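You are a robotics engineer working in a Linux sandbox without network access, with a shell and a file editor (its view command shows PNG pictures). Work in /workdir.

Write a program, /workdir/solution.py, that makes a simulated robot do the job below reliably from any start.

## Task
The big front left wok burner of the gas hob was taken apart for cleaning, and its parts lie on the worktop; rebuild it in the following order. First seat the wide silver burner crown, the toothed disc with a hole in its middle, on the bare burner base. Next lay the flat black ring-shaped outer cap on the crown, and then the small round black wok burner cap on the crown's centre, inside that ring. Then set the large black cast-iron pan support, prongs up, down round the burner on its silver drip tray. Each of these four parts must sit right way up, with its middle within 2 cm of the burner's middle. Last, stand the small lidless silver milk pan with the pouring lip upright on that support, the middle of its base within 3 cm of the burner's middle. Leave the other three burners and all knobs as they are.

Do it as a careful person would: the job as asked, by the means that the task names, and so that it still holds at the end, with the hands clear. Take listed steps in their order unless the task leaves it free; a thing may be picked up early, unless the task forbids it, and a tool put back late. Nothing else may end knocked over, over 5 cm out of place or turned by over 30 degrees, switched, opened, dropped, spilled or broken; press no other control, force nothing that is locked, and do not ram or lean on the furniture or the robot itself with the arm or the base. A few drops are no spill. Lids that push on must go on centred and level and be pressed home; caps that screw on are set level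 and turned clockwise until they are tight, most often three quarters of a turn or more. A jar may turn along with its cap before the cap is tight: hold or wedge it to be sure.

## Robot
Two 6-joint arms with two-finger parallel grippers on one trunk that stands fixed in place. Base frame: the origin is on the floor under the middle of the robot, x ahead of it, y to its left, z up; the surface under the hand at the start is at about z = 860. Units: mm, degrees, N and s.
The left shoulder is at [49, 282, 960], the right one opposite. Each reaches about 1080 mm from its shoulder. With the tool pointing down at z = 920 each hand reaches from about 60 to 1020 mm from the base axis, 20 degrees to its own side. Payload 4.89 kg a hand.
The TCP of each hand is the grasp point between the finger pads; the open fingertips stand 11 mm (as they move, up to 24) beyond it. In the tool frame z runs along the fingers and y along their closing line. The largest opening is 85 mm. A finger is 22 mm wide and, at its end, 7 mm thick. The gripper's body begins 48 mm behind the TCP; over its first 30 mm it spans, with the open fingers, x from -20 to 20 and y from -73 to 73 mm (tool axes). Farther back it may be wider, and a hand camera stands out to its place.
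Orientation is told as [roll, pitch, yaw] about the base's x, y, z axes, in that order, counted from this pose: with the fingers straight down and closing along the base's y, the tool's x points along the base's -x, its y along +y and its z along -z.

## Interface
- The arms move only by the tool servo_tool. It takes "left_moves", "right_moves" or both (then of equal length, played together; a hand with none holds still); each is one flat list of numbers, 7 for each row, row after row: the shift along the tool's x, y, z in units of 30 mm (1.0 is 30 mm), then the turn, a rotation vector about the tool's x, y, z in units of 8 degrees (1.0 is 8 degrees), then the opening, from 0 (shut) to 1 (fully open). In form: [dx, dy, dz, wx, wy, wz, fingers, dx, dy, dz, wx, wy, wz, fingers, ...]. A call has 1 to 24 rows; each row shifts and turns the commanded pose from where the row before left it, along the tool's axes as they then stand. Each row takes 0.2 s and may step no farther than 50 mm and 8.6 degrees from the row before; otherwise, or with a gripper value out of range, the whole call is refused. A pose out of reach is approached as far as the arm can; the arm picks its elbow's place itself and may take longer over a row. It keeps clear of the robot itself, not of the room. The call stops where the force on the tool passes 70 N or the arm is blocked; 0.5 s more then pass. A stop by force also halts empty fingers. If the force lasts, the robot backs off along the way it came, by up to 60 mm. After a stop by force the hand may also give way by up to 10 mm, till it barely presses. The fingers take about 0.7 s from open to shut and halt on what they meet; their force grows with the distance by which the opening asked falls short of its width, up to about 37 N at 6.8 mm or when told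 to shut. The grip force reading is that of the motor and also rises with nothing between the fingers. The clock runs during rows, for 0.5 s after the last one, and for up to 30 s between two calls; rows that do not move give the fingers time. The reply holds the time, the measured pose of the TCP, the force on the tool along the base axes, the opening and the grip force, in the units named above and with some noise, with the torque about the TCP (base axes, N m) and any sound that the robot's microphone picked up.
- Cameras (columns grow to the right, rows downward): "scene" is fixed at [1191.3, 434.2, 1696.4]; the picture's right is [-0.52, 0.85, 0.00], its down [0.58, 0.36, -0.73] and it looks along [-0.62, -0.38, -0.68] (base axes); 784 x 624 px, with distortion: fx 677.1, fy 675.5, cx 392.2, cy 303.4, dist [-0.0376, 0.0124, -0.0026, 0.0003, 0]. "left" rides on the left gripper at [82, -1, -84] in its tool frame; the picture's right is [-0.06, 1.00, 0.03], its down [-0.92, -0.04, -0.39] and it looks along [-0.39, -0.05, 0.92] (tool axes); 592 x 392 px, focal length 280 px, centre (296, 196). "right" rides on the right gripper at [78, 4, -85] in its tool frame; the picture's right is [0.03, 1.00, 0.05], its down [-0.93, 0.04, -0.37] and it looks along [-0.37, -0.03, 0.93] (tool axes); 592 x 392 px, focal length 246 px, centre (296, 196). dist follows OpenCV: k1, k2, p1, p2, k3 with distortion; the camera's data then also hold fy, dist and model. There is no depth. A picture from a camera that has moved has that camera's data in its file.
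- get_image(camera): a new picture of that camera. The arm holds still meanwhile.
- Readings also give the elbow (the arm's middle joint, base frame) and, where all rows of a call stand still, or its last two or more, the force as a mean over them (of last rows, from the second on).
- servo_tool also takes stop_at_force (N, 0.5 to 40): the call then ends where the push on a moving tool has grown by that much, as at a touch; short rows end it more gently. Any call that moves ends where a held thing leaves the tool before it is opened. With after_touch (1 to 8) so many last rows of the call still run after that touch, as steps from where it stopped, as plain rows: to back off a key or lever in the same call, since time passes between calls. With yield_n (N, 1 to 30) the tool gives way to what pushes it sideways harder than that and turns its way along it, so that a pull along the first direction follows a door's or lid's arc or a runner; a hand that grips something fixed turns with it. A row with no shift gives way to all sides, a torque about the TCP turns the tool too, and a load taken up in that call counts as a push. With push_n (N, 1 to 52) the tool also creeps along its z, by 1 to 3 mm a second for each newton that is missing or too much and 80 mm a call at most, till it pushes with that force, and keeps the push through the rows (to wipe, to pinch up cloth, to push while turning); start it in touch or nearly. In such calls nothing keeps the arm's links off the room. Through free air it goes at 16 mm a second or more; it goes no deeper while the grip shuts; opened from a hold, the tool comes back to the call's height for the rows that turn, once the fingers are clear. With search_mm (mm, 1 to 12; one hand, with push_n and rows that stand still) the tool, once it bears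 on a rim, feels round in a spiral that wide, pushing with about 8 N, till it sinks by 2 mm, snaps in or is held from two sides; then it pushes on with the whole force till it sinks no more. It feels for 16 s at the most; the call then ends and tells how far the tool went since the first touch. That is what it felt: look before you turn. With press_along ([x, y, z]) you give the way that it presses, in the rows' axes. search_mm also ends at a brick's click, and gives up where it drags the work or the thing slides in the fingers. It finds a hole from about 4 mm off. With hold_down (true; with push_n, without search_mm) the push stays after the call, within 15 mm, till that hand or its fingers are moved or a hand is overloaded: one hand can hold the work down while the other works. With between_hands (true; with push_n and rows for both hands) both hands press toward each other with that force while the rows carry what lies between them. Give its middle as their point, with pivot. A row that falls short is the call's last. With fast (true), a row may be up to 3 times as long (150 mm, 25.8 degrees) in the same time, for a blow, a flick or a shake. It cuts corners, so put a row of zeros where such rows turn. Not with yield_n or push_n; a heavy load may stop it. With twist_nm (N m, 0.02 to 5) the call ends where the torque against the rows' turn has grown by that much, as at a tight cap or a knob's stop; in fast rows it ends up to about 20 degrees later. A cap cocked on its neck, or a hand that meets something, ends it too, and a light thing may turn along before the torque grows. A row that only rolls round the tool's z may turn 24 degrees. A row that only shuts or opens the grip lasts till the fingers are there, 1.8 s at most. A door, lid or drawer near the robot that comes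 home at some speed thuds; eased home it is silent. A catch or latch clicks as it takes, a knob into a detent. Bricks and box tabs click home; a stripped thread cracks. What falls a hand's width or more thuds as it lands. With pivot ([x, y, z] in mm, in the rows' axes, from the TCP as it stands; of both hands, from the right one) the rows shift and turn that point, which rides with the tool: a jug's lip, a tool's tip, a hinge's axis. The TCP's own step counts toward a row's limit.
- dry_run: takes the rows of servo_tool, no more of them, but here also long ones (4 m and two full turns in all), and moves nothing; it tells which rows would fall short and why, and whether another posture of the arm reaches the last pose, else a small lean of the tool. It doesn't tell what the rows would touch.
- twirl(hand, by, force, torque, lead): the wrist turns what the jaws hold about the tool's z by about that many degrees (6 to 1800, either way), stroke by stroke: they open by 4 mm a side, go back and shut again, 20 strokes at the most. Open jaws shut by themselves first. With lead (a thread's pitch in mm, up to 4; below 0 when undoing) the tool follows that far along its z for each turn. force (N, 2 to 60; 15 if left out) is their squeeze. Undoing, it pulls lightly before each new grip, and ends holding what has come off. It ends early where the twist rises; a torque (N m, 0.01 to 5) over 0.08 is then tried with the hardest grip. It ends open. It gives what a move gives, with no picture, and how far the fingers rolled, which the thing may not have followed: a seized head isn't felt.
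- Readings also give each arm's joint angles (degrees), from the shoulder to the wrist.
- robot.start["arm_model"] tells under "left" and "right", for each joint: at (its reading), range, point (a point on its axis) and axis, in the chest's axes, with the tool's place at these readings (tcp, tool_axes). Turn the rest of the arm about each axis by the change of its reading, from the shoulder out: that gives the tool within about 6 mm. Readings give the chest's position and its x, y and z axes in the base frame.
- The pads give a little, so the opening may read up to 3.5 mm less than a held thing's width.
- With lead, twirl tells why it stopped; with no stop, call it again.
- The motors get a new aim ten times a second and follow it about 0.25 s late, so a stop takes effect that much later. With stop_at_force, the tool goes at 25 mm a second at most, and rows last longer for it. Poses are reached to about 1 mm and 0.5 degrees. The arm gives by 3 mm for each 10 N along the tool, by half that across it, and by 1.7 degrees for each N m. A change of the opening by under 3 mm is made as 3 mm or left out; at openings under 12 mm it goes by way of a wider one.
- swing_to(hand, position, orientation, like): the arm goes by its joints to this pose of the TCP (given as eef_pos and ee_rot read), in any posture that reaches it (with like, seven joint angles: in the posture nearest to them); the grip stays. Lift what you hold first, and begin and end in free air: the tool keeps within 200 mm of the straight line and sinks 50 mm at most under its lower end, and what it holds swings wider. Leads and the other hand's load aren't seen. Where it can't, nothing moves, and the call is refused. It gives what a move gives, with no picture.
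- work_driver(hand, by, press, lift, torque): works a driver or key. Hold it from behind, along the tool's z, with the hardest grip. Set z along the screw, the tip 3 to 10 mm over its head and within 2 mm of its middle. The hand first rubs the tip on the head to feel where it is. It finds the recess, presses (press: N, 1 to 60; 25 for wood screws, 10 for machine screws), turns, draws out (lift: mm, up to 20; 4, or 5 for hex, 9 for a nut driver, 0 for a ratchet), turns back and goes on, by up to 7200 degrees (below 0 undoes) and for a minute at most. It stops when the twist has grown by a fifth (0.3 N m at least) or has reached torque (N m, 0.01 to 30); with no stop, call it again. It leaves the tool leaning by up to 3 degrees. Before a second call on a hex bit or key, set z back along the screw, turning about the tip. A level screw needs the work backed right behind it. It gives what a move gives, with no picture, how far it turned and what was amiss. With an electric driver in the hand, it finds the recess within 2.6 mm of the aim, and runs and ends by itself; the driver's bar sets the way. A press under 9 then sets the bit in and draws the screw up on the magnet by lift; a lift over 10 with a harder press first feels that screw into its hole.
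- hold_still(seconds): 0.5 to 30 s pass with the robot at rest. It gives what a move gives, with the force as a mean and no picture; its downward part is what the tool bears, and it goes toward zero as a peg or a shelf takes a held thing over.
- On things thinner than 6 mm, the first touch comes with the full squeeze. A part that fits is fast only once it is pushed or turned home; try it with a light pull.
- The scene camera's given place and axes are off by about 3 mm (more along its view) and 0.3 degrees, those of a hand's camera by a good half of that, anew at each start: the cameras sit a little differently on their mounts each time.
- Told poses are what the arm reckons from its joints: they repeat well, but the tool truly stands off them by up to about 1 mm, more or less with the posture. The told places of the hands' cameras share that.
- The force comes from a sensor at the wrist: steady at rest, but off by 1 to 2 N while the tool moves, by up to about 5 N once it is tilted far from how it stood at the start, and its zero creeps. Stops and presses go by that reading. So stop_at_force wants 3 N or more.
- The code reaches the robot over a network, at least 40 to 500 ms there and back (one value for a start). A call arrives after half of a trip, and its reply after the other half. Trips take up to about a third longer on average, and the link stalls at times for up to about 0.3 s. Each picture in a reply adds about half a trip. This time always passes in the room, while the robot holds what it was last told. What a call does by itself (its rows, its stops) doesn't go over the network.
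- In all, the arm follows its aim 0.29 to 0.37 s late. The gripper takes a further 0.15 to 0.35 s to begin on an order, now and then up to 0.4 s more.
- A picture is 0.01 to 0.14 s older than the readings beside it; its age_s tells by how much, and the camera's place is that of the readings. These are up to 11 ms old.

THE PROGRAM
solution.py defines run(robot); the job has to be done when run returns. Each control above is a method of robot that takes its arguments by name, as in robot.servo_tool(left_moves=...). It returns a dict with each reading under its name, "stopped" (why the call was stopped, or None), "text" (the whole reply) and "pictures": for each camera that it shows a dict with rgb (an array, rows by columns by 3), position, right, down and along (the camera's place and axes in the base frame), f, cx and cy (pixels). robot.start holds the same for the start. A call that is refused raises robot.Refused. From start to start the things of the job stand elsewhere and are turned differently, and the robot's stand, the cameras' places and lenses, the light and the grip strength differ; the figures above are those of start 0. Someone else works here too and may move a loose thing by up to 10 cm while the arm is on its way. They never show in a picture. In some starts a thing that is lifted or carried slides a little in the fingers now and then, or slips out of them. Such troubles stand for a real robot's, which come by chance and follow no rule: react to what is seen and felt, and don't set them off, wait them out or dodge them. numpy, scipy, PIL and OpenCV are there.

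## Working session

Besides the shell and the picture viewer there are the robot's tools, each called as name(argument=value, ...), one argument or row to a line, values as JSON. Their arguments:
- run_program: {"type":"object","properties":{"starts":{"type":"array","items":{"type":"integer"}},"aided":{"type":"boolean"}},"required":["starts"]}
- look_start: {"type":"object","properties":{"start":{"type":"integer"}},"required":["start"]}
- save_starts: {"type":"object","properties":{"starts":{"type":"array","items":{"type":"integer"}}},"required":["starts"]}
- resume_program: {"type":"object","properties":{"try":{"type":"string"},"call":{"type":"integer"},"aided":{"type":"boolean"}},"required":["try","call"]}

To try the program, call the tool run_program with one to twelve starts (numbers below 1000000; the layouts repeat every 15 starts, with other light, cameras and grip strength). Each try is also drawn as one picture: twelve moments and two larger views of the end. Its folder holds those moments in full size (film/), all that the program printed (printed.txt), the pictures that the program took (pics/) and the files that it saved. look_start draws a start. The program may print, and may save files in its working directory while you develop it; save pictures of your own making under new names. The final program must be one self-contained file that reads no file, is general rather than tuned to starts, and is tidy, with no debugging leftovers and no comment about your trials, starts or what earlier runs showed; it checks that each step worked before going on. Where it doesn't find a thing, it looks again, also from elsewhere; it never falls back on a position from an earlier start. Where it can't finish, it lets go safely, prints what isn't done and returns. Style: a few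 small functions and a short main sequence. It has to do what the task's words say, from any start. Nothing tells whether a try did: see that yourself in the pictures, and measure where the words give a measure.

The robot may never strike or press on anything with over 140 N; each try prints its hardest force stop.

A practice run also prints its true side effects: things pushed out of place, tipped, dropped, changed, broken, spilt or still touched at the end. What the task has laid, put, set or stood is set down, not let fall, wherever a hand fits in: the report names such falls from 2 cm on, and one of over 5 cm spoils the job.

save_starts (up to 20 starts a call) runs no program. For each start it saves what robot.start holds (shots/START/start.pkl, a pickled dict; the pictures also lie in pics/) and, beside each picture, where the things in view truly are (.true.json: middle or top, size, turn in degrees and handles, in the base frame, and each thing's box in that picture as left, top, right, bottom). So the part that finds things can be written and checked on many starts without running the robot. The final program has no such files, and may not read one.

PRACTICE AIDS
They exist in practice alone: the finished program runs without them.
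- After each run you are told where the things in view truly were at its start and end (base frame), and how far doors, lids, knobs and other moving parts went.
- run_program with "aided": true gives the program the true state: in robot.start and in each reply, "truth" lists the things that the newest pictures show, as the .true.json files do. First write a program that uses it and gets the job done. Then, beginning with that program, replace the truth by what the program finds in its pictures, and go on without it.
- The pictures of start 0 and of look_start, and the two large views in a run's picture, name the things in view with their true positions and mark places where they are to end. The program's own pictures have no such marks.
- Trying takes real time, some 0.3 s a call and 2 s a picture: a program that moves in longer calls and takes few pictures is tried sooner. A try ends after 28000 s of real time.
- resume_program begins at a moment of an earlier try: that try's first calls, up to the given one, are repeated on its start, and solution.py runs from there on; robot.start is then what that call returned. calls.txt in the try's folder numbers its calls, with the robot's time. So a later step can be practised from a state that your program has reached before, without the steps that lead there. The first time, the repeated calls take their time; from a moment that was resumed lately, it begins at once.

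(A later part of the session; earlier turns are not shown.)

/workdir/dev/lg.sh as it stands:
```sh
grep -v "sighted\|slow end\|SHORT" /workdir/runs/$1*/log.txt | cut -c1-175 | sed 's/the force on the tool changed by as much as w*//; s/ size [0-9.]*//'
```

```bash
cd /workdir/dev; sh lg.sh 062_start75012 | grep -v "^ *[0-9]* *pre" | cut -c1-150 | tail -n +8
```

```text
   95  measure v15 crown [935.1 167.7 927.5] tilt 0.5 yaw -146 sh 0.78 | TRUE [935.  167.  926.8] tilt 0 yaw 37.0
   95 SEATED crown [-0.5  1.1  1.1] tilt 0.5
  108  measure v17 ring cap [638.2 -19.5 857. ] tilt 0.3 yaw 0 sh 0.97 | TRUE [638.  -19.  855.9] tilt 0 yaw -87.0
  108  plan ring cap ('left', 'sides -120 170 lean 0 twist 90') goal [935.1 167.7 944.5]
  129      stop row 12 (left hand):  [615.5 -59.5 879.4] F [-0.7 -0.7  0.5] gap 42.4
  132    held v20 [638.5 -18.7 857.2] tilt 0.5 yaw -120 slid [ 0.4 -0.2 -1.1] [-0.7 -0.4  0. ] sh 0.88 0.62 0.88 0.88 | TRUE [638.  -19.  856.9] tilt 
  132    take True gap 25.6 N 52.8 off [ 0.9  0.9 -0.6]
  135      stop row 5 (left hand): the held thing left the tool; the commanded p [615.2 -59.5 900.1] F [-1.1  0.3 -0.9] gap 12.5
  150  measure v21 ring cap [639.4 -18.6 856.9] tilt 0.4 yaw -120 sh 0.97 | TRUE [639.  -19.  855.9] tilt 0 yaw -88.0
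  150  plan ring cap ('left', 'sides -120 170 lean 0 twist 90') goal [935.1 167.7 944.5]
  171      stop row 12 (left hand):  [616.8 -59.2 879.2] F [-1.4 -0.4  0.7] gap 41.6
  174    held v24 [640.2 -18.4 857.2] tilt 0.5 yaw -120 slid [ 0.   0.1 -0.7] [-0.4 -0.6  0. ] sh 0.89 0.88 0.89 0.88 | TRUE [639.  -19.  856.9] tilt 
  174    take True gap 25.6 N 52.6 off [ 0.7  0.1 -0.4]
  186    held v25 [935.6 166.9 972.6] tilt 0.9 yaw 170 slid [ 0.5 -0.3 -0.5] [-0.   0.2 -0. ] sh 0.80 0.56 0.58 0.56 | TRUE [935.  166.  971.9] tilt 0
  202  measure v26 ring cap [934.5 167.8 944.3] tilt 0.7 yaw 170 sh 0.82 | TRUE [934.  166.  943.9] tilt 0 yaw -158.0
  202 SEATED ring cap [-0.8  0.1 -0.1] tilt 0.7
  214  measure v28 centre cap [ 553.  -152.5  856. ] tilt 0.3 yaw 0 sh 0.97 | TRUE [ 553.  -152.   856.5] tilt 0 yaw 62.0
  214  plan centre cap ('left', 'sides -135 -100 lean 10 twist 90') goal [935.3 167.7 947.5]
  236    held v31 [ 554.6 -152.2  856.6] tilt 0.8 yaw -135 slid [ 0.   0.2 -0.8] [-0.5 -0.7  0.1] sh 0.92 0.98 0.92 0.76 | TRUE [ 553.  -152.   856.5]
  236    take True gap 60.0 N 53.3 off [ 1.7  0.2 -0.2]
  248    held v32 [935.  167.3 971.7] tilt 0.6 yaw -100 slid [ 0.3  0.2 -0.5] [ 0.3  0.2 -0.1] sh 0.90 0.82 0.86 0.91 | TRUE [934.  167.  971.5] tilt 
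  254      stop row 13 (left hand):  [934.2 167.1 970.8] F [-1.4 -0.1  1. ] gap 60.0
  263  measure v33 centre cap [934.9 167.7 947.1] tilt 0.7 yaw -100 sh 0.88 | TRUE [934.  167.  946.5] tilt 0 yaw 98.0
  263  measure v33 ring cap [934.3 167.4 944.5] tilt 0.6 yaw 170 sh 0.86 | TRUE [934.  166.  943.9] tilt 0 yaw -158.0
  263 SEATED centre cap [-0.3  0.4 -0.4] tilt 0.7
  270  measure v35 pan support [599.4 351.3 857.1] tilt 0.6 yaw 26 sh 0.87 | TRUE [599.  350.  856.2] tilt 0 yaw 161.0
  270  plan pan support ('left', 'sides 116 170 lean 0 twist -90') goal [935.7 166.6 915.5]
  285    held v38 [597.1 352.2 856.9] tilt 0.2 yaw 115 slid [ 0.8  1.1 -0.2] [-0.1 -0.3  0.2] sh 0.67 0.53 0.45 0.67 | TRUE [598.  351.  856.2] tilt 0
  285    take True gap 57.9 N 52.4 off [-1.   0.3 -0.3]
  291      stop row 8 (left hand): the held thing left the tool; the commanded p [573.4 260.2 947.2] F [-1.6  0.3  1.1] gap 45.1
  300  measure v39 pan support None sh 0.27 | TRUE [650.  247.  859.2] tilt 2 yaw -147.0
  335  measure v48 pan support [652.  249.1 859.5] tilt 2.4 yaw 168 sh 0.87 | TRUE [650.  247.  859.2] tilt 2 yaw -147.0
  341  measure v50 centre cap [935.  167.9 946.6] tilt 0.5 yaw -100 sh 0.89 | TRUE [934.  167.  946.5] tilt 0 yaw 98.0
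  341  measure v50 ring cap [934.4 167.6 944.2] tilt 0.7 yaw 170 sh 0.84 | TRUE [934.  166.  943.9] tilt 0 yaw -158.0
  341 SEATED centre cap [-0.2  0.4 -0.8] tilt 0.5
  341  plan pan support ('left', 'sides 78 170 lean 0 twist -90') goal [935.7 166.6 915.5]
  359    held v53 [651.1 249.6 859.8] tilt 1.7 yaw 79 slid [ 0.6  0.5 -1.3] [0.9 0.1 0.1] sh 0.69 0.51 0.45 0.41 | TRUE [650.  248.  859.2] tilt 2 yaw
  359    take True gap 57.9 N 52.8 off [-0.6 -0.1 -0.9]
  372    held v54 [933.5 167.3 966.5] tilt 1.6 yaw 170 slid [-1.   1.8 11.7] [-2.1 -0.2 -0.2] sh 0.65 0.37 0.39 0.58 | TRUE [935.  167.  966.2] tilt 1
  382      stop row 14 (left hand):  [859.6 179.7 979.5] F [-1.  -0.5 -2.2] gap 57.9
  394  measure v55 pan support [936.4 167.2 915.9] tilt 0.4 yaw 80 sh 0.76 | TRUE [936.  165.  914.2] tilt 0 yaw -55.0
  394  measure v55 ring cap [934.5 168.2 945.1] tilt 0.3 yaw 170 sh 0.84 | TRUE [934.  166.  943.9] tilt 0 yaw -158.0
  394 SEATED pan support [0.8 0.6 0.3] tilt 0.4
  405  measure v57 milk pan [ 550.1 -335.2  856.5] tilt 0.7 yaw -85 sh 0.76 | TRUE [ 548.4 -334.   856.8] tilt 0 yaw -85.0
  405  plan milk pan ('right', 'sides -85 -120 lean 38 twist 0') goal [936.4 167.2 970.9]
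  423    held v60 [ 549.5 -334.5  856.6] tilt 0.7 yaw -85 slid [1.4 0.1 1.3] [0.2 0.8 0.5] sh 0.79 0.80 0.75 0.51 | TRUE [ 548.4 -334.   855.8] tilt 1
  423    take True gap 24.8 N 52.8 off [-0.6 -1.1  0.4]
  437    held v61 [ 936.5  168.4 1006.2] tilt 0.8 yaw -120 slid [ 0.2 -0.3 -0.9] [-0.  -0.1  0. ] sh 0.77 0.78 0.57 0.61 | TRUE [ 936.6  168.3 1004.8]
  444      stop row 15 (right hand): [ 883.6   74.5 1033.8] F [-0.1  0.1  1.6] gap 24.8
  461  measure v62 milk pan [937.5 168.2 970.6] tilt 0.3 yaw -119 sh 0.82 | TRUE [936.6 167.3 969.8] tilt 0 yaw -120.0
  461 SEATED milk pan [ 1.1  1.  -0.3] tilt 0.3
```

```bash
cd /workdir; cp dev/main.py solution.py; python -c "import solution"; md5sum solution.py dev/main_v15.py
```

```text
c3b0f36d26450612c5ad1193888d55c2  solution.py
c3b0f36d26450612c5ad1193888d55c2  dev/main_v15.py
```

run_program(
  starts=[90000,90001,90002,90003,90004,90005,90006,90007],
)

```text
start 90000: the program ran to its end; ended at 310 s after 167 calls; force stops 0; side effects: none; picture: runs/063_start90000/film.png
truly, at the start (base frame, mm): wok burner crown middle [454.0, 104.0, 874.0], turned 91.0 degrees; wok burner base top [876.0, 67.0, 930.0], turned -96.0 degrees; ring-shaped outer burner cap middle [581.0, -158.0, 862.0], turned 73.0 degrees; wok burner head top [454.0, 104.0, 880.0], turned 91.0 degrees; wok burner cap middle [418.0, -177.0, 864.0], turned 114.0 degrees; large pan support middle [540.0, 337.0, 888.0], turned -118.0 degrees; wok burner drip tray top [876.0, 67.0, 918.0], turned -96.0 degrees; milk pan middle [462.0, -460.0, 909.0], turned -84.0 degrees; wok burner top [540.0, 337.0, 915.0], turned -117.0 degrees; back right burner knob middle [756.0, -206.0, 939.0], turned to 0.0 degrees (shut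 0.0, open 180.0); back left burner knob middle [763.0, -146.0, 939.0], turned to 0.0 degrees (shut 0.0, open 180.0); back right burner knob top middle [756.0, -206.0, 926.0], slid to -0.0 (shut 0.0, open 3.0); small burner knob middle [750.0, -267.0, 939.0], turned to 0.0 degrees (shut 0.0, open 180.0); back left burner knob top middle [763.0, -146.0, 926.0], slid to -0.0 (shut 0.0, open 3.0); wok burner knob middle [769.0, -85.0, 939.0], turned to 0.0 degrees (shut 0.0, open 180.0); small burner knob top middle [750.0, -267.0, 926.0], slid to -0.0 (shut 0.0, open 3.0)
truly, at the end (base frame, mm): wok burner crown middle [875.0, 67.0, 944.0], turned 176.0 degrees; wok burner base top [876.0, 67.0, 930.0], turned -96.0 degrees; ring-shaped outer burner cap middle [874.0, 67.0, 950.0], turned 141.0 degrees; wok burner head top [875.0, 67.0, 950.0], turned 176.0 degrees; large pan support middle [875.0, 65.0, 946.0], turned -95.0 degrees; milk pan middle [859.0, -10.0, 1023.0], turned -100.0 degrees; wok burner top [875.0, 65.0, 973.0], turned -94.0 degrees; sponge middle [534.0, 657.0, 876.0]; measuring jug middle [386.0, -892.0, 932.0], turned -154.0 degrees
truly, parts that move: back right burner knob turns from 0 (shut) to 180 (open) degrees: 0 at the start, 0 to 0 on the way, 0 at the end; back left burner knob turns from 0 (shut) to 180 (open) degrees: 0 at the start, 0 to 0 on the way, 0 at the end; back right burner knob top slides from 0 (shut) to 3 (open) mm: -0 at the start, -0 to -0 on the way, -0 at the end; small burner knob turns from 0 (shut) to 180 (open) degrees: 0 at the start, 0 to 0 on the way, 0 at the end; back left burner knob top slides from 0 (shut) to 3 (open) mm: -0 at the start, -0 to -0 on the way, -0 at the end; wok burner knob turns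 from 0 (shut) to 180 (open) degrees: 0 at the start, 0 to 0 on the way, 0 at the end; small burner knob top slides from 0 (shut) to 3 (open) mm: -0 at the start, -0 to -0 on the way, -0 at the end; wok burner knob top slides from 0 (shut) to 3 (open) mm: -0 at the start, -0 to -0 on the way, -0 at the end

start 90001: the program ran to its end; ended at 500 s after 268 calls; force stops 0; side effects: none; picture: runs/063_start90001/film.png
truly, at the start (base frame, mm): wok burner crown middle [517.0, 194.0, 877.0], turned -91.0 degrees; wok burner base top [877.0, 282.0, 933.0], turned -84.0 degrees; ring-shaped outer burner cap middle [492.0, -33.0, 865.0], turned 78.0 degrees; wok burner head top [517.0, 194.0, 882.0], turned -91.0 degrees; wok burner cap middle [522.0, -175.0, 867.0], turned -102.0 degrees; large pan support middle [482.0, 418.0, 890.0], turned -152.0 degrees; wok burner drip tray top [877.0, 282.0, 921.0], turned -84.0 degrees; milk pan middle [667.0, -387.0, 912.0], turned -79.0 degrees; wok burner top [482.0, 418.0, 918.0], turned -151.0 degrees; battery middle [771.0, 457.0, 893.0], turned -99.0 degrees; battery drawer middle [790.0, 286.0, 879.0], slid to 0.0 (shut 0.0, open 82.0); battery middle [801.0, 531.0, 893.0], turned -92.0 degrees
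truly, at the end (base frame, mm): ring-shaped outer burner cap middle [877.0, 283.0, 952.0], turned 92.0 degrees; wok burner head top [876.0, 283.0, 952.0], turned -78.0 degrees; large pan support middle [876.0, 283.0, 948.0], turned -165.0 degrees; milk pan middle [837.0, 220.0, 1025.0], turned -120.0 degrees; wok burner top [876.0, 283.0, 976.0], turned -164.0 degrees; measuring jug middle [575.0, -631.0, 935.0], turned -126.0 degrees; sponge middle [410.0, 760.0, 879.0]
truly, parts that move: battery drawer slides from 0 (shut) to 82 (open) mm: 0 at the start, 0 to 0 on the way, 0 at the end; small burner knob turns from 0 (shut) to 180 (open) degrees: 0 at the start, 0 to 0 on the way, 0 at the end; small burner knob top slides from 0 (shut) to 3 (open) mm: -0 at the start, -0 to -0 on the way, -0 at the end; back right burner knob turns from 0 (shut) to 180 (open) degrees: 0 at the start, 0 to 0 on the way, 0 at the end; back right burner knob top slides from 0 (shut) to 3 (open) mm: -0 at the start, -0 to -0 on the way, -0 at the end; back left burner knob turns from 0 (shut) to 180 (open) degrees: 0 at the start, 0 to 0 on the way, 0 at the end; back left burner knob top slides from 0 (shut) to 3 (open) mm: -0 at the start, -0 to -0 on the way, -0 at the end; wok burner knob turns from 0 (shut) to 180 (open) degrees: 0 at the start, 0 to 0 on the way, 0 at the end

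start 90002: the program ran to its end; ended at 420 s after 213 calls; force stops 0; side effects: none; picture: runs/063_start90002/film.png
truly, at the start (base frame, mm): wok burner crown middle [623.0, 165.0, 867.0], turned 161.0 degrees; wok burner base top [881.0, 134.0, 923.0], turned -90.0 degrees; ring-shaped outer burner cap middle [522.0, -94.0, 855.0], turned 91.0 degrees; wok burner head top [623.0, 165.0, 872.0], turned 161.0 degrees; wok burner cap middle [641.0, -218.0, 857.0], turned -85.0 degrees; large pan support middle [494.0, 380.0, 880.0], turned -178.0 degrees; wok burner drip tray top [881.0, 134.0, 911.0], turned -90.0 degrees; milk pan middle [601.0, -557.0, 902.0], turned -98.0 degrees; wok burner top [494.0, 380.0, 908.0], turned -177.0 degrees; back right burner knob middle [793.0, -151.0, 932.0], turned to 0.0 degrees (shut 0.0, open 180.0); small burner knob middle [793.0, -212.0, 932.0], turned to 0.0 degrees (shut 0.0, open 180.0); back right burner knob top middle [793.0, -151.0, 919.0], slid to -0.0 (shut 0.0, open 3.0); small burner knob top middle [793.0, -212.0, 919.0], slid to -0.0 (shut 0.0, open 3.0); back left burner knob middle [792.0, -90.0, 932.0], turned to 0.0 degrees (shut 0.0, open 180.0); back left burner knob top middle [792.0, -90.0, 919.0], slid to -0.0 (shut 0.0, open 3.0); wok burner knob middle [792.0, -29.0, 932.0], turned to 0.0 degrees (shut 0.0, open 180.0)
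truly, at the end (base frame, mm): wok burner base top [881.0, 134.0, 923.0], turned -90.0 degrees; ring-shaped outer burner cap middle [880.0, 134.0, 942.0], turned 37.0 degrees; wok burner head top [880.0, 134.0, 942.0], turned -156.0 degrees; large pan support middle [881.0, 133.0, 938.0], turned -155.0 degrees; milk pan middle [864.0, 60.0, 1015.0], turned -100.0 degrees; wok burner top [881.0, 133.0, 966.0], turned -154.0 degrees; sponge middle [505.0, 670.0, 869.0]; measuring jug middle [471.0, -805.0, 925.0], turned -128.0 degrees
truly, parts that move: back right burner knob turns from 0 (shut) to 180 (open) degrees: 0 at the start, 0 to 0 on the way, 0 at the end; small burner knob turns from 0 (shut) to 180 (open) degrees: 0 at the start, 0 to 0 on the way, 0 at the end; back right burner knob top slides from 0 (shut) to 3 (open) mm: -0 at the start, -0 to -0 on the way, -0 at the end; small burner knob top slides from 0 (shut) to 3 (open) mm: -0 at the start, -0 to -0 on the way, -0 at the end; back left burner knob turns from 0 (shut) to 180 (open) degrees: 0 at the start, 0 to 0 on the way, 0 at the end; back left burner knob top slides from 0 (shut) to 3 (open) mm: -0 at the start, -0 to -0 on the way, -0 at the end; wok burner knob turns from 0 (shut) to 180 (open) degrees: 0 at the start, 0 to 0 on the way, 0 at the end; battery drawer slides from 0 (shut) to 82 (open) mm: 0 at the start, 0 to 0 on the way, 0 at the end

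start 90003: the program ran to its end; ended at 518 s after 286 calls; force stops 0; side effects: none; picture: runs/063_start90003/film.png
truly, at the start (base frame, mm): wok burner crown middle [591.0, 361.0, 871.0], turned -157.0 degrees; wok burner base top [853.0, 287.0, 927.0], turned -83.0 degrees; ring-shaped outer burner cap middle [621.0, 49.0, 859.0], turned -152.0 degrees; wok burner head top [591.0, 361.0, 877.0], turned -157.0 degrees; wok burner cap middle [439.0, 66.0, 861.0], turned 54.0 degrees; large pan support middle [512.0, 537.0, 885.0], turned 99.0 degrees; wok burner drip tray top [853.0, 287.0, 915.0], turned -83.0 degrees; milk pan middle [565.0, -426.0, 906.0], turned -70.0 degrees; wok burner top [512.0, 537.0, 912.0], turned 100.0 degrees; battery middle [734.0, 469.0, 888.0], turned -112.0 degrees; battery drawer middle [766.0, 289.0, 873.0], slid to 0.0 (shut 0.0, open 82.0); battery middle [775.0, 580.0, 888.0], turned -88.0 degrees
truly, at the end (base frame, mm): wok burner crown middle [853.0, 286.0, 941.0], turned -138.0 degrees; wok burner base top [853.0, 287.0, 927.0], turned -83.0 degrees; ring-shaped outer burner cap middle [854.0, 285.0, 946.0], turned -138.0 degrees; wok burner head top [853.0, 286.0, 947.0], turned -138.0 degrees; large pan support middle [852.0, 285.0, 943.0], turned 45.0 degrees; milk pan middle [824.0, 215.0, 1020.0], turned -110.0 degrees; wok burner top [852.0, 285.0, 970.0], turned 46.0 degrees; measuring jug middle [620.0, -738.0, 929.0], turned -60.0 degrees; sponge middle [410.0, 793.0, 873.0]
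truly, parts that move: battery drawer slides from 0 (shut) to 82 (open) mm: 0 at the start, 0 to 0 on the way, 0 at the end; small burner knob turns from 0 (shut) to 180 (open) degrees: 0 at the start, 0 to 0 on the way, 0 at the end; small burner knob top slides from 0 (shut) to 3 (open) mm: -0 at the start, -0 to -0 on the way, -0 at the end; back right burner knob turns from 0 (shut) to 180 (open) degrees: 0 at the start, 0 to 0 on the way, 0 at the end; back right burner knob top slides from 0 (shut) to 3 (open) mm: -0 at the start, -0 to -0 on the way, -0 at the end; back left burner knob turns from 0 (shut) to 180 (open) degrees: 0 at the start, 0 to 0 on the way, 0 at the end; back left burner knob top slides from 0 (shut) to 3 (open) mm: -0 at the start, -0 to -0 on the way, -0 at the end; wok burner knob turns from 0 (shut) to 180 (open) degrees: 0 at the start, 0 to 0 on the way, 0 at the end

start 90004: the program ran to its end; ended at 373 s after 203 calls; force stops 0; side effects: none; picture: runs/063_start90004/film.png
truly, at the start (base frame, mm): wok burner crown middle [517.0, 190.0, 876.0], turned -84.0 degrees; wok burner base top [855.0, 219.0, 931.0], turned -88.0 degrees; ring-shaped outer burner cap middle [573.0, 10.0, 864.0], turned 128.0 degrees; wok burner head top [517.0, 190.0, 881.0], turned -84.0 degrees; wok burner cap middle [439.0, -218.0, 866.0], turned 66.0 degrees; large pan support middle [563.0, 377.0, 889.0], turned -178.0 degrees; wok burner drip tray top [855.0, 219.0, 919.0], turned -88.0 degrees; milk pan middle [498.0, -467.0, 911.0], turned -71.0 degrees; wok burner top [563.0, 377.0, 917.0], turned -177.0 degrees; small burner knob middle [774.0, -129.0, 940.0], turned to 0.0 degrees (shut 0.0, open 180.0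); back right burner knob middle [772.0, -68.0, 940.0], turned to 0.0 degrees (shut 0.0, open 180.0); small burner knob top middle [774.0, -129.0, 927.0], slid to -0.0 (shut 0.0, open 3.0); back right burner knob top middle [772.0, -68.0, 927.0], slid to -0.0 (shut 0.0, open 3.0); back left burner knob middle [771.0, -7.0, 940.0], turned to 0.0 degrees (shut 0.0, open 180.0); back left burner knob top middle [771.0, -7.0, 927.0], slid to -0.0 (shut 0.0, open 3.0); wok burner knob middle [769.0, 54.0, 940.0], turned to 0.0 degrees (shut 0.0, open 180.0)
truly, at the end (base frame, mm): wok burner crown middle [855.0, 218.0, 946.0], turned -96.0 degrees; ring-shaped outer burner cap middle [854.0, 218.0, 951.0], turned -162.0 degrees; wok burner head top [855.0, 218.0, 951.0], turned -96.0 degrees; large pan support middle [855.0, 219.0, 947.0], turned 175.0 degrees; milk pan middle [827.0, 151.0, 1024.0], turned -111.0 degrees; wok burner top [855.0, 219.0, 975.0], turned 176.0 degrees; measuring jug middle [508.0, -715.0, 934.0], turned -126.0 degrees; sponge middle [502.0, 758.0, 878.0]
truly, parts that move: small burner knob turns from 0 (shut) to 180 (open) degrees: 0 at the start, 0 to 0 on the way, 0 at the end; back right burner knob turns from 0 (shut) to 180 (open) degrees: 0 at the start, 0 to 0 on the way, 0 at the end; small burner knob top slides from 0 (shut) to 3 (open) mm: -0 at the start, -0 to -0 on the way, -0 at the end; back right burner knob top slides from 0 (shut) to 3 (open) mm: -0 at the start, -0 to -0 on the way, -0 at the end; back left burner knob turns from 0 (shut) to 180 (open) degrees: 0 at the start, 0 to 0 on the way, 0 at the end; back left burner knob top slides from 0 (shut) to 3 (open) mm: -0 at the start, -0 to -0 on the way,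 -0 at the end; wok burner knob turns from 0 (shut) to 180 (open) degrees: 0 at the start, 0 to 0 on the way, 0 at the end; battery drawer slides from 0 (shut) to 82 (open) mm: 0 at the start, 0 to 0 on the way, 0 at the end

start 90005: the program ran to its end; ended at 398 s after 208 calls; force stops 0; side effects: none; picture: runs/063_start90005/film.png
truly, at the start (base frame, mm): wok burner crown middle [541.0, 110.0, 882.0], turned -30.0 degrees; wok burner base top [877.0, 96.0, 937.0], turned -93.0 degrees; ring-shaped outer burner cap middle [565.0, -89.0, 869.0], turned 75.0 degrees; wok burner head top [541.0, 110.0, 887.0], turned -30.0 degrees; wok burner cap middle [592.0, -283.0, 872.0], turned -67.0 degrees; large pan support middle [537.0, 311.0, 895.0], turned 2.0 degrees; wok burner drip tray top [877.0, 96.0, 925.0], turned -93.0 degrees; milk pan middle [457.0, -500.0, 917.0], turned -111.0 degrees; wok burner top [537.0, 311.0, 923.0], turned 3.0 degrees; small burner knob middle [770.0, -244.0, 946.0], turned to 0.0 degrees (shut 0.0, open 180.0); back right burner knob middle [773.0, -183.0, 946.0], turned to 0.0 degrees (shut 0.0, open 180.0); small burner knob top middle [770.0, -244.0, 933.0], slid to -0.0 (shut 0.0, open 3.0); back right burner knob top middle [773.0, -183.0, 933.0], slid to -0.0 (shut 0.0, open 3.0); battery middle [789.0, 301.0, 898.0], turned -143.0 degrees; back left burner knob middle [776.0, -122.0, 946.0], turned to 0.0 degrees (shut 0.0, open 180.0); back left burner knob top middle [776.0, -122.0, 933.0], slid to -0.0 (shut 0.0, open 3.0)
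truly, at the end (base frame, mm): wok burner crown middle [878.0, 95.0, 952.0], turned 67.0 degrees; ring-shaped outer burner cap middle [878.0, 96.0, 957.0], turned 136.0 degrees; wok burner head top [878.0, 95.0, 957.0], turned 67.0 degrees; large pan support middle [877.0, 95.0, 953.0], turned -15.0 degrees; wok burner drip tray top [877.0, 96.0, 925.0], turned -93.0 degrees; milk pan middle [860.0, 23.0, 1030.0], turned -99.0 degrees; wok burner top [877.0, 95.0, 981.0], turned -14.0 degrees; sponge middle [495.0, 621.0, 884.0]; measuring jug middle [455.0, -801.0, 940.0], turned -127.0 degrees
truly, parts that move: small burner knob turns from 0 (shut) to 180 (open) degrees: 0 at the start, 0 to 0 on the way, 0 at the end; back right burner knob turns from 0 (shut) to 180 (open) degrees: 0 at the start, 0 to 0 on the way, 0 at the end; small burner knob top slides from 0 (shut) to 3 (open) mm: -0 at the start, -0 to -0 on the way, -0 at the end; back right burner knob top slides from 0 (shut) to 3 (open) mm: -0 at the start, -0 to -0 on the way, -0 at the end; back left burner knob turns from 0 (shut) to 180 (open) degrees: 0 at the start, 0 to 0 on the way, 0 at the end; back left burner knob top slides from 0 (shut) to 3 (open) mm: -0 at the start, -0 to -0 on the way, -0 at the end; wok burner knob turns from 0 (shut) to 180 (open) degrees: 0 at the start, 0 to 0 on the way, 0 at the end; wok burner knob top slides from 0 (shut) to 3 (open) mm: -0 at the start, -0 to -0 on the way, -0 at the end

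start 90006: the program ran to its end; ended at 422 s after 206 calls; force stops 0; side effects: none; picture: runs/063_start90006/film.png
truly, at the start (base frame, mm): wok burner crown middle [511.0, 187.0, 878.0], turned -76.0 degrees; wok burner base top [882.0, 271.0, 934.0], turned -85.0 degrees; ring-shaped outer burner cap middle [518.0, -18.0, 866.0], turned 172.0 degrees; wok burner head top [511.0, 187.0, 883.0], turned -76.0 degrees; wok burner cap middle [500.0, -150.0, 868.0], turned -53.0 degrees; large pan support middle [492.0, 485.0, 891.0], turned 90.0 degrees; wok burner drip tray top [882.0, 271.0, 922.0], turned -85.0 degrees; milk pan middle [659.0, -273.0, 913.0], turned -83.0 degrees; wok burner top [492.0, 485.0, 919.0], turned 91.0 degrees; battery middle [745.0, 520.0, 894.0], turned -106.0 degrees; battery drawer middle [795.0, 276.0, 880.0], slid to 0.0 (shut 0.0, open 82.0); battery middle [822.0, 530.0, 894.0], turned -127.0 degrees
truly, at the end (base frame, mm): wok burner crown middle [883.0, 270.0, 948.0], turned -66.0 degrees; ring-shaped outer burner cap middle [883.0, 271.0, 953.0], turned -180.0 degrees; wok burner head top [883.0, 270.0, 953.0], turned -66.0 degrees; large pan support middle [883.0, 271.0, 949.0], turned 115.0 degrees; milk pan middle [843.0, 209.0, 1026.0], turned -120.0 degrees; wok burner top [883.0, 271.0, 977.0], turned 116.0 degrees; measuring jug middle [590.0, -764.0, 936.0], turned -27.0 degrees
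truly, parts that move: battery drawer slides from 0 (shut) to 82 (open) mm: 0 at the start, 0 to 0 on the way, 0 at the end; small burner knob turns from 0 (shut) to 180 (open) degrees: 0 at the start, 0 to 0 on the way, 0 at the end; small burner knob top slides from 0 (shut) to 3 (open) mm: -0 at the start, -0 to -0 on the way, -0 at the end; back right burner knob turns from 0 (shut) to 180 (open) degrees: 0 at the start, 0 to 0 on the way, 0 at the end; back right burner knob top slides from 0 (shut) to 3 (open) mm: -0 at the start, -0 to -0 on the way, -0 at the end; back left burner knob turns from 0 (shut) to 180 (open) degrees: 0 at the start, 0 to 0 on the way, 0 at the end; back left burner knob top slides from 0 (shut) to 3 (open) mm: -0 at the start, -0 to -0 on the way, -0 at the end; wok burner knob turns from 0 (shut) to 180 (open) degrees: 0 at the start, 0 to 0 on the way, 0 at the end

start 90007: the program ran to its end; ended at 350 s after 183 calls; force stops 0; side effects: none; picture: runs/063_start90007/film.png
truly, at the start (base frame, mm): wok burner crown middle [480.0, 138.0, 870.0], turned 126.0 degrees; wok burner base top [867.0, 243.0, 926.0], turned -85.0 degrees; ring-shaped outer burner cap middle [495.0, -23.0, 858.0], turned -68.0 degrees; wok burner head top [480.0, 138.0, 875.0], turned 126.0 degrees; wok burner cap middle [553.0, -149.0, 860.0], turned 149.0 degrees; large pan support middle [560.0, 404.0, 884.0], turned 164.0 degrees; wok burner drip tray top [867.0, 243.0, 914.0], turned -85.0 degrees; milk pan middle [654.0, -437.0, 905.0], turned -70.0 degrees; wok burner top [560.0, 404.0, 912.0], turned 165.0 degrees; small burner knob middle [806.0, -108.0, 935.0], turned to 0.0 degrees (shut 0.0, open 180.0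); small burner knob top middle [806.0, -108.0, 922.0], slid to -0.0 (shut 0.0, open 3.0); back right burner knob middle [801.0, -47.0, 935.0], turned to 0.0 degrees (shut 0.0, open 180.0); back right burner knob top middle [801.0, -47.0, 922.0], slid to -0.0 (shut 0.0, open 3.0); back left burner knob middle [796.0, 13.0, 935.0], turned to 0.0 degrees (shut 0.0, open 180.0); back left burner knob top middle [796.0, 13.0, 922.0], slid to -0.0 (shut 0.0, open 3.0); wok burner knob middle [791.0, 74.0, 935.0], turned to 0.0 degrees (shut 0.0, open 180.0)
truly, at the end (base frame, mm): wok burner crown middle [867.0, 244.0, 940.0], turned 147.0 degrees; ring-shaped outer burner cap middle [867.0, 244.0, 945.0], turned -108.0 degrees; wok burner head top [867.0, 244.0, 945.0], turned 147.0 degrees; large pan support middle [867.0, 242.0, 941.0], turned 145.0 degrees; milk pan middle [839.0, 173.0, 1018.0], turned -110.0 degrees; wok burner top [867.0, 242.0, 969.0], turned 146.0 degrees; sponge middle [497.0, 678.0, 872.0]; measuring jug middle [591.0, -749.0, 928.0], turned -119.0 degrees
truly, parts that move: small burner knob turns from 0 (shut) to 180 (open) degrees: 0 at the start, 0 to 0 on the way, 0 at the end; small burner knob top slides from 0 (shut) to 3 (open) mm: -0 at the start, -0 to -0 on the way, -0 at the end; back right burner knob turns from 0 (shut) to 180 (open) degrees: 0 at the start, 0 to 0 on the way, 0 at the end; back right burner knob top slides from 0 (shut) to 3 (open) mm: -0 at the start, -0 to -0 on the way, -0 at the end; back left burner knob turns from 0 (shut) to 180 (open) degrees: 0 at the start, 0 to 0 on the way, 0 at the end; back left burner knob top slides from 0 (shut) to 3 (open) mm: -0 at the start, -0 to -0 on the way,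 -0 at the end; wok burner knob turns from 0 (shut) to 180 (open) degrees: 0 at the start, 0 to 0 on the way, 0 at the end; battery drawer slides from 0 (shut) to 82 (open) mm: 0 at the start, 0 to 0 on the way, 0 at the end
```

run_program(
  starts=[90008,90009,90010,90011,90012,90013,90014],
)

```text
start 90008: the program ran to its end; ended at 382 s after 204 calls; force stops 0; side effects: none; picture: runs/064_start90008/film.png
truly, at the start (base frame, mm): wok burner crown middle [464.0, 201.0, 874.0], turned 84.0 degrees; wok burner base top [884.0, 131.0, 930.0], turned -91.0 degrees; ring-shaped outer burner cap middle [616.0, 9.0, 862.0], turned 44.0 degrees; wok burner head top [464.0, 201.0, 880.0], turned 84.0 degrees; wok burner cap middle [654.0, -257.0, 865.0], turned 120.0 degrees; large pan support middle [547.0, 402.0, 888.0], turned 81.0 degrees; wok burner drip tray top [884.0, 131.0, 918.0], turned -91.0 degrees; milk pan middle [578.0, -489.0, 909.0], turned -74.0 degrees; wok burner top [547.0, 402.0, 915.0], turned 82.0 degrees; sponge middle [533.0, 598.0, 876.0]; battery middle [779.0, 319.0, 891.0], turned -140.0 degrees; battery middle [794.0, 417.0, 891.0], turned -118.0 degrees; battery drawer middle [798.0, 144.0, 876.0], slid to 0.0 (shut 0.0, open 82.0)
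truly, at the end (base frame, mm): wok burner base top [884.0, 131.0, 930.0], turned -91.0 degrees; ring-shaped outer burner cap middle [885.0, 130.0, 950.0], turned 4.0 degrees; wok burner head top [884.0, 130.0, 950.0], turned 149.0 degrees; large pan support middle [885.0, 130.0, 946.0], turned 66.0 degrees; milk pan middle [869.0, 57.0, 1023.0], turned -100.0 degrees; wok burner top [885.0, 130.0, 973.0], turned 67.0 degrees; sponge middle [533.0, 598.0, 876.0]; measuring jug middle [488.0, -806.0, 933.0], turned -91.0 degrees
truly, parts that move: battery drawer slides from 0 (shut) to 82 (open) mm: 0 at the start, 0 to 0 on the way, 0 at the end; back right burner knob turns from 0 (shut) to 180 (open) degrees: 0 at the start, 0 to 0 on the way, 0 at the end; small burner knob turns from 0 (shut) to 180 (open) degrees: 0 at the start, 0 to 0 on the way, 0 at the end; back left burner knob turns from 0 (shut) to 180 (open) degrees: 0 at the start, 0 to 0 on the way, 0 at the end; back right burner knob top slides from 0 (shut) to 3 (open) mm: -0 at the start, -0 to -0 on the way, -0 at the end; small burner knob top slides from 0 (shut) to 3 (open) mm: -0 at the start, -0 to -0 on the way, -0 at the end; back left burner knob top slides from 0 (shut) to 3 (open) mm: -0 at the start, -0 to -0 on the way, -0 at the end; wok burner knob turns from 0 (shut) to 180 (open) degrees: 0 at the start, 0 to 0 on the way, 0 at the end

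start 90009: the program ran to its end; ended at 352 s after 169 calls; force stops 0; side effects: none; picture: runs/064_start90009/film.png
truly, at the start (base frame, mm): wok burner crown middle [574.0, 144.0, 865.0], turned -1.0 degrees; wok burner base top [904.0, 201.0, 920.0], turned -88.0 degrees; ring-shaped outer burner cap middle [635.0, -60.0, 852.0], turned -64.0 degrees; wok burner head top [574.0, 144.0, 870.0], turned -1.0 degrees; wok burner cap middle [501.0, -354.0, 855.0], turned -69.0 degrees; large pan support middle [507.0, 423.0, 878.0], turned 128.0 degrees; wok burner drip tray top [904.0, 201.0, 908.0], turned -88.0 degrees; milk pan middle [685.0, -491.0, 900.0], turned -75.0 degrees; wok burner top [507.0, 423.0, 906.0], turned 129.0 degrees; small burner knob middle [828.0, -147.0, 929.0], turned to 0.0 degrees (shut 0.0, open 180.0); small burner knob top middle [828.0, -147.0, 916.0], slid to -0.0 (shut 0.0, open 3.0); back right burner knob middle [825.0, -86.0, 929.0], turned to 0.0 degrees (shut 0.0, open 180.0); back right burner knob top middle [825.0, -86.0, 916.0], slid to -0.0 (shut 0.0, open 3.0); back left burner knob middle [823.0, -25.0, 929.0], turned to 0.0 degrees (shut 0.0, open 180.0); back left burner knob top middle [823.0, -25.0, 916.0], slid to -0.0 (shut 0.0, open 3.0); battery middle [784.0, 432.0, 881.0], turned -69.0 degrees
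truly, at the end (base frame, mm): wok burner crown middle [903.0, 201.0, 935.0], turned 56.0 degrees; ring-shaped outer burner cap middle [903.0, 201.0, 940.0], turned -13.0 degrees; wok burner head top [903.0, 201.0, 940.0], turned 56.0 degrees; large pan support middle [905.0, 201.0, 936.0], turned 65.0 degrees; milk pan middle [877.0, 131.0, 1013.0], turned -110.0 degrees; wok burner top [905.0, 201.0, 964.0], turned 66.0 degrees; measuring jug middle [552.0, -715.0, 923.0], turned -142.0 degrees; sponge middle [513.0, 745.0, 867.0]
truly, parts that move: small burner knob turns from 0 (shut) to 180 (open) degrees: 0 at the start, 0 to 0 on the way, 0 at the end; small burner knob top slides from 0 (shut) to 3 (open) mm: -0 at the start, -0 to -0 on the way, -0 at the end; back right burner knob turns from 0 (shut) to 180 (open) degrees: 0 at the start, 0 to 0 on the way, 0 at the end; back right burner knob top slides from 0 (shut) to 3 (open) mm: -0 at the start, -0 to -0 on the way, -0 at the end; back left burner knob turns from 0 (shut) to 180 (open) degrees: 0 at the start, 0 to 0 on the way, -0 at the end; back left burner knob top slides from 0 (shut) to 3 (open) mm: -0 at the start, -0 to -0 on the way, -0 at the end; wok burner knob turns from 0 (shut) to 180 (open) degrees: 0 at the start, 0 to 0 on the way, 0 at the end; battery drawer slides from 0 (shut) to 82 (open) mm: 0 at the start, 0 to 0 on the way, 0 at the end

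start 90010: the program ran to its end; ended at 479 s after 211 calls; force stops 0; side effects: none; picture: runs/064_start90010/film.png
truly, at the start (base frame, mm): wok burner crown middle [577.0, 17.0, 879.0], turned 112.0 degrees; wok burner base top [909.0, 54.0, 935.0], turned -95.0 degrees; ring-shaped outer burner cap middle [584.0, -138.0, 867.0], turned 96.0 degrees; wok burner head top [577.0, 17.0, 885.0], turned 112.0 degrees; wok burner cap middle [469.0, -322.0, 869.0], turned -156.0 degrees; large pan support middle [658.0, 369.0, 893.0], turned -10.0 degrees; wok burner drip tray top [909.0, 54.0, 923.0], turned -95.0 degrees; milk pan middle [597.0, -529.0, 914.0], turned -80.0 degrees; wok burner top [658.0, 369.0, 920.0], turned -9.0 degrees; small burner knob middle [787.0, -281.0, 944.0], turned to 0.0 degrees (shut 0.0, open 180.0); small burner knob top middle [787.0, -281.0, 931.0], slid to -0.0 (shut 0.0, open 3.0); back right burner knob middle [793.0, -221.0, 944.0], turned to 0.0 degrees (shut 0.0, open 180.0); back right burner knob top middle [793.0, -221.0, 931.0], slid to -0.0 (shut 0.0, open 3.0); back left burner knob middle [798.0, -160.0, 944.0], turned to 0.0 degrees (shut 0.0, open 180.0); back left burner knob top middle [798.0, -160.0, 931.0], slid to -0.0 (shut 0.0, open 3.0); battery middle [827.0, 274.0, 896.0], turned -133.0 degrees
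truly, at the end (base frame, mm): wok burner crown middle [908.0, 53.0, 949.0], turned 141.0 degrees; ring-shaped outer burner cap middle [908.0, 54.0, 954.0], turned 145.0 degrees; wok burner head top [908.0, 53.0, 955.0], turned 141.0 degrees; large pan support middle [910.0, 54.0, 951.0], turned -35.0 degrees; milk pan middle [894.0, -19.0, 1028.0], turned -100.0 degrees; wok burner top [910.0, 54.0, 978.0], turned -34.0 degrees; sponge middle [643.0, 600.0, 881.0]
truly, parts that move: small burner knob turns from 0 (shut) to 180 (open) degrees: 0 at the start, 0 to 0 on the way, 0 at the end; small burner knob top slides from 0 (shut) to 3 (open) mm: -0 at the start, -0 to -0 on the way, -0 at the end; back right burner knob turns from 0 (shut) to 180 (open) degrees: 0 at the start, 0 to 0 on the way, 0 at the end; back right burner knob top slides from 0 (shut) to 3 (open) mm: -0 at the start, -0 to -0 on the way, -0 at the end; back left burner knob turns from 0 (shut) to 180 (open) degrees: 0 at the start, 0 to 0 on the way, 0 at the end; back left burner knob top slides from 0 (shut) to 3 (open) mm: -0 at the start, -0 to -0 on the way, -0 at the end; wok burner knob turns from 0 (shut) to 180 (open) degrees: 0 at the start, 0 to 0 on the way, 0 at the end; wok burner knob top slides from 0 (shut) to 3 (open) mm: -0 at the start, -0 to -0 on the way, -0 at the end

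start 90011: the program ran to its end; ended at 368 s after 168 calls; force stops 0; side effects: none; picture: runs/064_start90011/film.png
truly, at the start (base frame, mm): wok burner crown middle [602.0, 171.0, 869.0], turned 128.0 degrees; wok burner base top [875.0, 212.0, 925.0], turned -87.0 degrees; ring-shaped outer burner cap middle [496.0, -46.0, 857.0], turned 67.0 degrees; wok burner head top [602.0, 171.0, 874.0], turned 128.0 degrees; wok burner cap middle [542.0, -241.0, 859.0], turned -121.0 degrees; large pan support middle [554.0, 439.0, 882.0], turned -113.0 degrees; wok burner drip tray top [875.0, 212.0, 913.0], turned -87.0 degrees; milk pan middle [557.0, -472.0, 904.0], turned -105.0 degrees; wok burner top [554.0, 439.0, 910.0], turned -112.0 degrees; battery drawer middle [788.0, 220.0, 871.0], slid to 0.0 (shut 0.0, open 82.0); wok burner knob middle [793.0, 45.0, 933.0], turned to 0.0 degrees (shut 0.0, open 180.0); back right burner knob middle [800.0, -76.0, 933.0], turned to 0.0 degrees (shut 0.0, open 180.0); wok burner knob top middle [793.0, 45.0, 921.0], slid to -0.0 (shut 0.0, open 3.0); small burner knob middle [803.0, -137.0, 933.0], turned to 0.0 degrees (shut 0.0, open 180.0); back left burner knob middle [796.0, -15.0, 933.0], turned to 0.0 degrees (shut 0.0, open 180.0); back right burner knob top middle [800.0, -76.0, 921.0], slid to -0.0 (shut 0.0, open 3.0)
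truly, at the end (base frame, mm): wok burner crown middle [874.0, 212.0, 939.0], turned 126.0 degrees; wok burner base top [875.0, 212.0, 925.0], turned -87.0 degrees; ring-shaped outer burner cap middle [874.0, 211.0, 944.0], turned 101.0 degrees; wok burner head top [874.0, 212.0, 944.0], turned 126.0 degrees; wok burner cap middle [874.0, 212.0, 949.0], turned -77.0 degrees; large pan support middle [875.0, 211.0, 940.0], turned -135.0 degrees; wok burner drip tray top [875.0, 212.0, 913.0], turned -87.0 degrees; milk pan middle [849.0, 142.0, 1017.0], turned -110.0 degrees; wok burner top [875.0, 211.0, 968.0], turned -134.0 degrees; measuring jug middle [595.0, -774.0, 927.0], turned -72.0 degrees
truly, parts that move: battery drawer slides from 0 (shut) to 82 (open) mm: 0 at the start, 0 to 0 on the way, 0 at the end; wok burner knob turns from 0 (shut) to 180 (open) degrees: 0 at the start, 0 to 0 on the way, 0 at the end; back right burner knob turns from 0 (shut) to 180 (open) degrees: 0 at the start, 0 to 0 on the way, 0 at the end; wok burner knob top slides from 0 (shut) to 3 (open) mm: -0 at the start, -0 to -0 on the way, -0 at the end; small burner knob turns from 0 (shut) to 180 (open) degrees: 0 at the start, 0 to 0 on the way, -0 at the end; back left burner knob turns from 0 (shut) to 180 (open) degrees: 0 at the start, 0 to 0 on the way, 0 at the end; back right burner knob top slides from 0 (shut) to 3 (open) mm: -0 at the start, -0 to -0 on the way, -0 at the end; small burner knob top slides from 0 (shut) to 3 (open) mm: -0 at the start, -0 to -0 on the way, -0 at the end

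start 90012: the program ran to its end; ended at 422 s after 211 calls; force stops 0; side effects: none; picture: runs/064_start90012/film.png
truly, at the start (base frame, mm): wok burner crown middle [536.0, 142.0, 871.0], turned 0.0 degrees; wok burner base top [935.0, 166.0, 926.0], turned -93.0 degrees; ring-shaped outer burner cap middle [638.0, -19.0, 858.0], turned -87.0 degrees; wok burner head top [536.0, 142.0, 876.0], turned 0.0 degrees; wok burner cap middle [553.0, -152.0, 861.0], turned 62.0 degrees; large pan support middle [598.0, 350.0, 884.0], turned 161.0 degrees; wok burner drip tray top [935.0, 166.0, 914.0], turned -93.0 degrees; milk pan middle [552.0, -410.0, 906.0], turned -85.0 degrees; wok burner top [598.0, 350.0, 912.0], turned 162.0 degrees
truly, at the end (base frame, mm): wok burner crown middle [934.0, 166.0, 941.0], turned 40.0 degrees; ring-shaped outer burner cap middle [934.0, 165.0, 946.0], turned -143.0 degrees; wok burner head top [934.0, 166.0, 946.0], turned 40.0 degrees; large pan support middle [934.0, 167.0, 942.0], turned -145.0 degrees; milk pan middle [893.0, 103.0, 1019.0], turned -121.0 degrees; wok burner top [934.0, 167.0, 970.0], turned -144.0 degrees; measuring jug middle [505.0, -784.0, 929.0], turned -98.0 degrees; sponge middle [594.0, 709.0, 873.0]
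truly, parts that move: small burner knob turns from 0 (shut) to 180 (open) degrees: 0 at the start, 0 to 0 on the way, 0 at the end; back right burner knob turns from 0 (shut) to 180 (open) degrees: 0 at the start, 0 to 0 on the way, 0 at the end; small burner knob top slides from 0 (shut) to 3 (open) mm: -0 at the start, -0 to -0 on the way, -0 at the end; back right burner knob top slides from 0 (shut) to 3 (open) mm: -0 at the start, -0 to -0 on the way, -0 at the end; back left burner knob turns from 0 (shut) to 180 (open) degrees: 0 at the start, 0 to 0 on the way, 0 at the end; back left burner knob top slides from 0 (shut) to 3 (open) mm: -0 at the start, -0 to -0 on the way, -0 at the end; wok burner knob turns from 0 (shut) to 180 (open) degrees: 0 at the start, 0 to 0 on the way, 0 at the end; battery drawer slides from 0 (shut) to 82 (open) mm: 0 at the start, 0 to 0 on the way, 0 at the end

start 90013: the program ran to its end; ended at 370 s after 183 calls; force stops 0; side effects: none; picture: runs/064_start90013/film.png
truly, at the start (base frame, mm): wok burner crown middle [629.0, 145.0, 864.0], turned 176.0 degrees; wok burner base top [909.0, 206.0, 920.0], turned -86.0 degrees; ring-shaped outer burner cap middle [650.0, -151.0, 852.0], turned -9.0 degrees; wok burner head top [629.0, 145.0, 870.0], turned 176.0 degrees; wok burner cap middle [500.0, -275.0, 854.0], turned -154.0 degrees; large pan support middle [582.0, 404.0, 878.0], turned 72.0 degrees; wok burner drip tray top [909.0, 206.0, 908.0], turned -86.0 degrees; milk pan middle [559.0, -506.0, 899.0], turned -86.0 degrees; wok burner top [582.0, 404.0, 905.0], turned 73.0 degrees; small burner knob middle [845.0, -145.0, 929.0], turned to 0.0 degrees (shut 0.0, open 180.0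); back right burner knob middle [840.0, -84.0, 929.0], turned to 0.0 degrees (shut 0.0, open 180.0); small burner knob top middle [845.0, -145.0, 916.0], slid to -0.0 (shut 0.0, open 3.0); back right burner knob top middle [840.0, -84.0, 916.0], slid to -0.0 (shut 0.0, open 3.0); back left burner knob middle [836.0, -23.0, 929.0], turned to 0.0 degrees (shut 0.0, open 180.0); back left burner knob top middle [836.0, -23.0, 916.0], slid to -0.0 (shut 0.0, open 3.0); wok burner knob middle [831.0, 37.0, 929.0], turned to 0.0 degrees (shut 0.0, open 180.0)
truly, at the end (base frame, mm): wok burner crown middle [909.0, 206.0, 934.0], turned -115.0 degrees; ring-shaped outer burner cap middle [909.0, 206.0, 940.0], turned 51.0 degrees; wok burner head top [909.0, 206.0, 940.0], turned -115.0 degrees; large pan support middle [910.0, 205.0, 936.0], turned 75.0 degrees; milk pan middle [871.0, 143.0, 1013.0], turned -120.0 degrees; wok burner top [910.0, 205.0, 963.0], turned 76.0 degrees; sponge middle [484.0, 649.0, 866.0]; measuring jug middle [609.0, -783.0, 922.0], turned -119.0 degrees
truly, parts that move: small burner knob turns from 0 (shut) to 180 (open) degrees: 0 at the start, 0 to 0 on the way, 0 at the end; back right burner knob turns from 0 (shut) to 180 (open) degrees: 0 at the start, 0 to 0 on the way, 0 at the end; small burner knob top slides from 0 (shut) to 3 (open) mm: -0 at the start, -0 to -0 on the way, -0 at the end; back right burner knob top slides from 0 (shut) to 3 (open) mm: -0 at the start, -0 to -0 on the way, -0 at the end; back left burner knob turns from 0 (shut) to 180 (open) degrees: 0 at the start, 0 to 0 on the way, 0 at the end; back left burner knob top slides from 0 (shut) to 3 (open) mm: -0 at the start, -0 to -0 on the way,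 -0 at the end; wok burner knob turns from 0 (shut) to 180 (open) degrees: 0 at the start, 0 to 0 on the way, 0 at the end; battery drawer slides from 0 (shut) to 82 (open) mm: 0 at the start, 0 to 0 on the way, 0 at the end

start 90014: the program ran to its end; ended at 338 s after 166 calls; force stops 0; side effects: none; picture: runs/064_start90014/film.png
truly, at the start (base frame, mm): wok burner crown middle [541.0, 119.0, 882.0], turned -130.0 degrees; wok burner base top [848.0, 219.0, 937.0], turned -84.0 degrees; ring-shaped outer burner cap middle [595.0, -33.0, 869.0], turned 96.0 degrees; wok burner head top [541.0, 119.0, 887.0], turned -130.0 degrees; wok burner cap middle [673.0, -260.0, 872.0], turned -5.0 degrees; large pan support middle [476.0, 413.0, 895.0], turned 135.0 degrees; wok burner drip tray top [848.0, 219.0, 925.0], turned -84.0 degrees; milk pan middle [523.0, -441.0, 917.0], turned -95.0 degrees; wok burner top [476.0, 413.0, 923.0], turned 136.0 degrees; small burner knob middle [792.0, -134.0, 946.0], turned to 0.0 degrees (shut 0.0, open 180.0); back right burner knob middle [786.0, -73.0, 946.0], turned to 0.0 degrees (shut 0.0, open 180.0); small burner knob top middle [792.0, -134.0, 933.0], slid to -0.0 (shut 0.0, open 3.0); back right burner knob top middle [786.0, -73.0, 933.0], slid to -0.0 (shut 0.0, open 3.0); back left burner knob middle [780.0, -12.0, 946.0], turned to 0.0 degrees (shut 0.0, open 180.0); back left burner knob top middle [780.0, -12.0, 933.0], slid to -0.0 (shut 0.0, open 3.0); wok burner knob middle [774.0, 48.0, 946.0], turned to 0.0 degrees (shut 0.0, open 180.0)
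truly, at the end (base frame, mm): wok burner crown middle [848.0, 218.0, 952.0], turned -106.0 degrees; wok burner base top [848.0, 219.0, 937.0], turned -84.0 degrees; ring-shaped outer burner cap middle [847.0, 218.0, 957.0], turned 156.0 degrees; wok burner head top [848.0, 218.0, 957.0], turned -106.0 degrees; wok burner cap middle [848.0, 218.0, 962.0], turned 99.0 degrees; large pan support middle [848.0, 218.0, 953.0], turned 85.0 degrees; wok burner drip tray top [848.0, 219.0, 925.0], turned -84.0 degrees; milk pan middle [831.0, 145.0, 1030.0], turned -100.0 degrees; wok burner top [848.0, 218.0, 981.0], turned 86.0 degrees; sponge middle [442.0, 631.0, 884.0]; measuring jug middle [584.0, -818.0, 940.0], turned -60.0 degrees
truly, parts that move: small burner knob turns from 0 (shut) to 180 (open) degrees: 0 at the start, 0 to 0 on the way, 0 at the end; back right burner knob turns from 0 (shut) to 180 (open) degrees: 0 at the start, 0 to 0 on the way, 0 at the end; small burner knob top slides from 0 (shut) to 3 (open) mm: -0 at the start, -0 to -0 on the way, -0 at the end; back right burner knob top slides from 0 (shut) to 3 (open) mm: -0 at the start, -0 to -0 on the way, -0 at the end; back left burner knob turns from 0 (shut) to 180 (open) degrees: 0 at the start, 0 to 0 on the way, 0 at the end; back left burner knob top slides from 0 (shut) to 3 (open) mm: -0 at the start, -0 to -0 on the way, -0 at the end; wok burner knob turns from 0 (shut) to 180 (open) degrees: 0 at the start, 0 to 0 on the way, 0 at the end; battery drawer slides from 0 (shut) to 82 (open) mm: 0 at the start, 0 to 0 on the way, 0 at the end
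```

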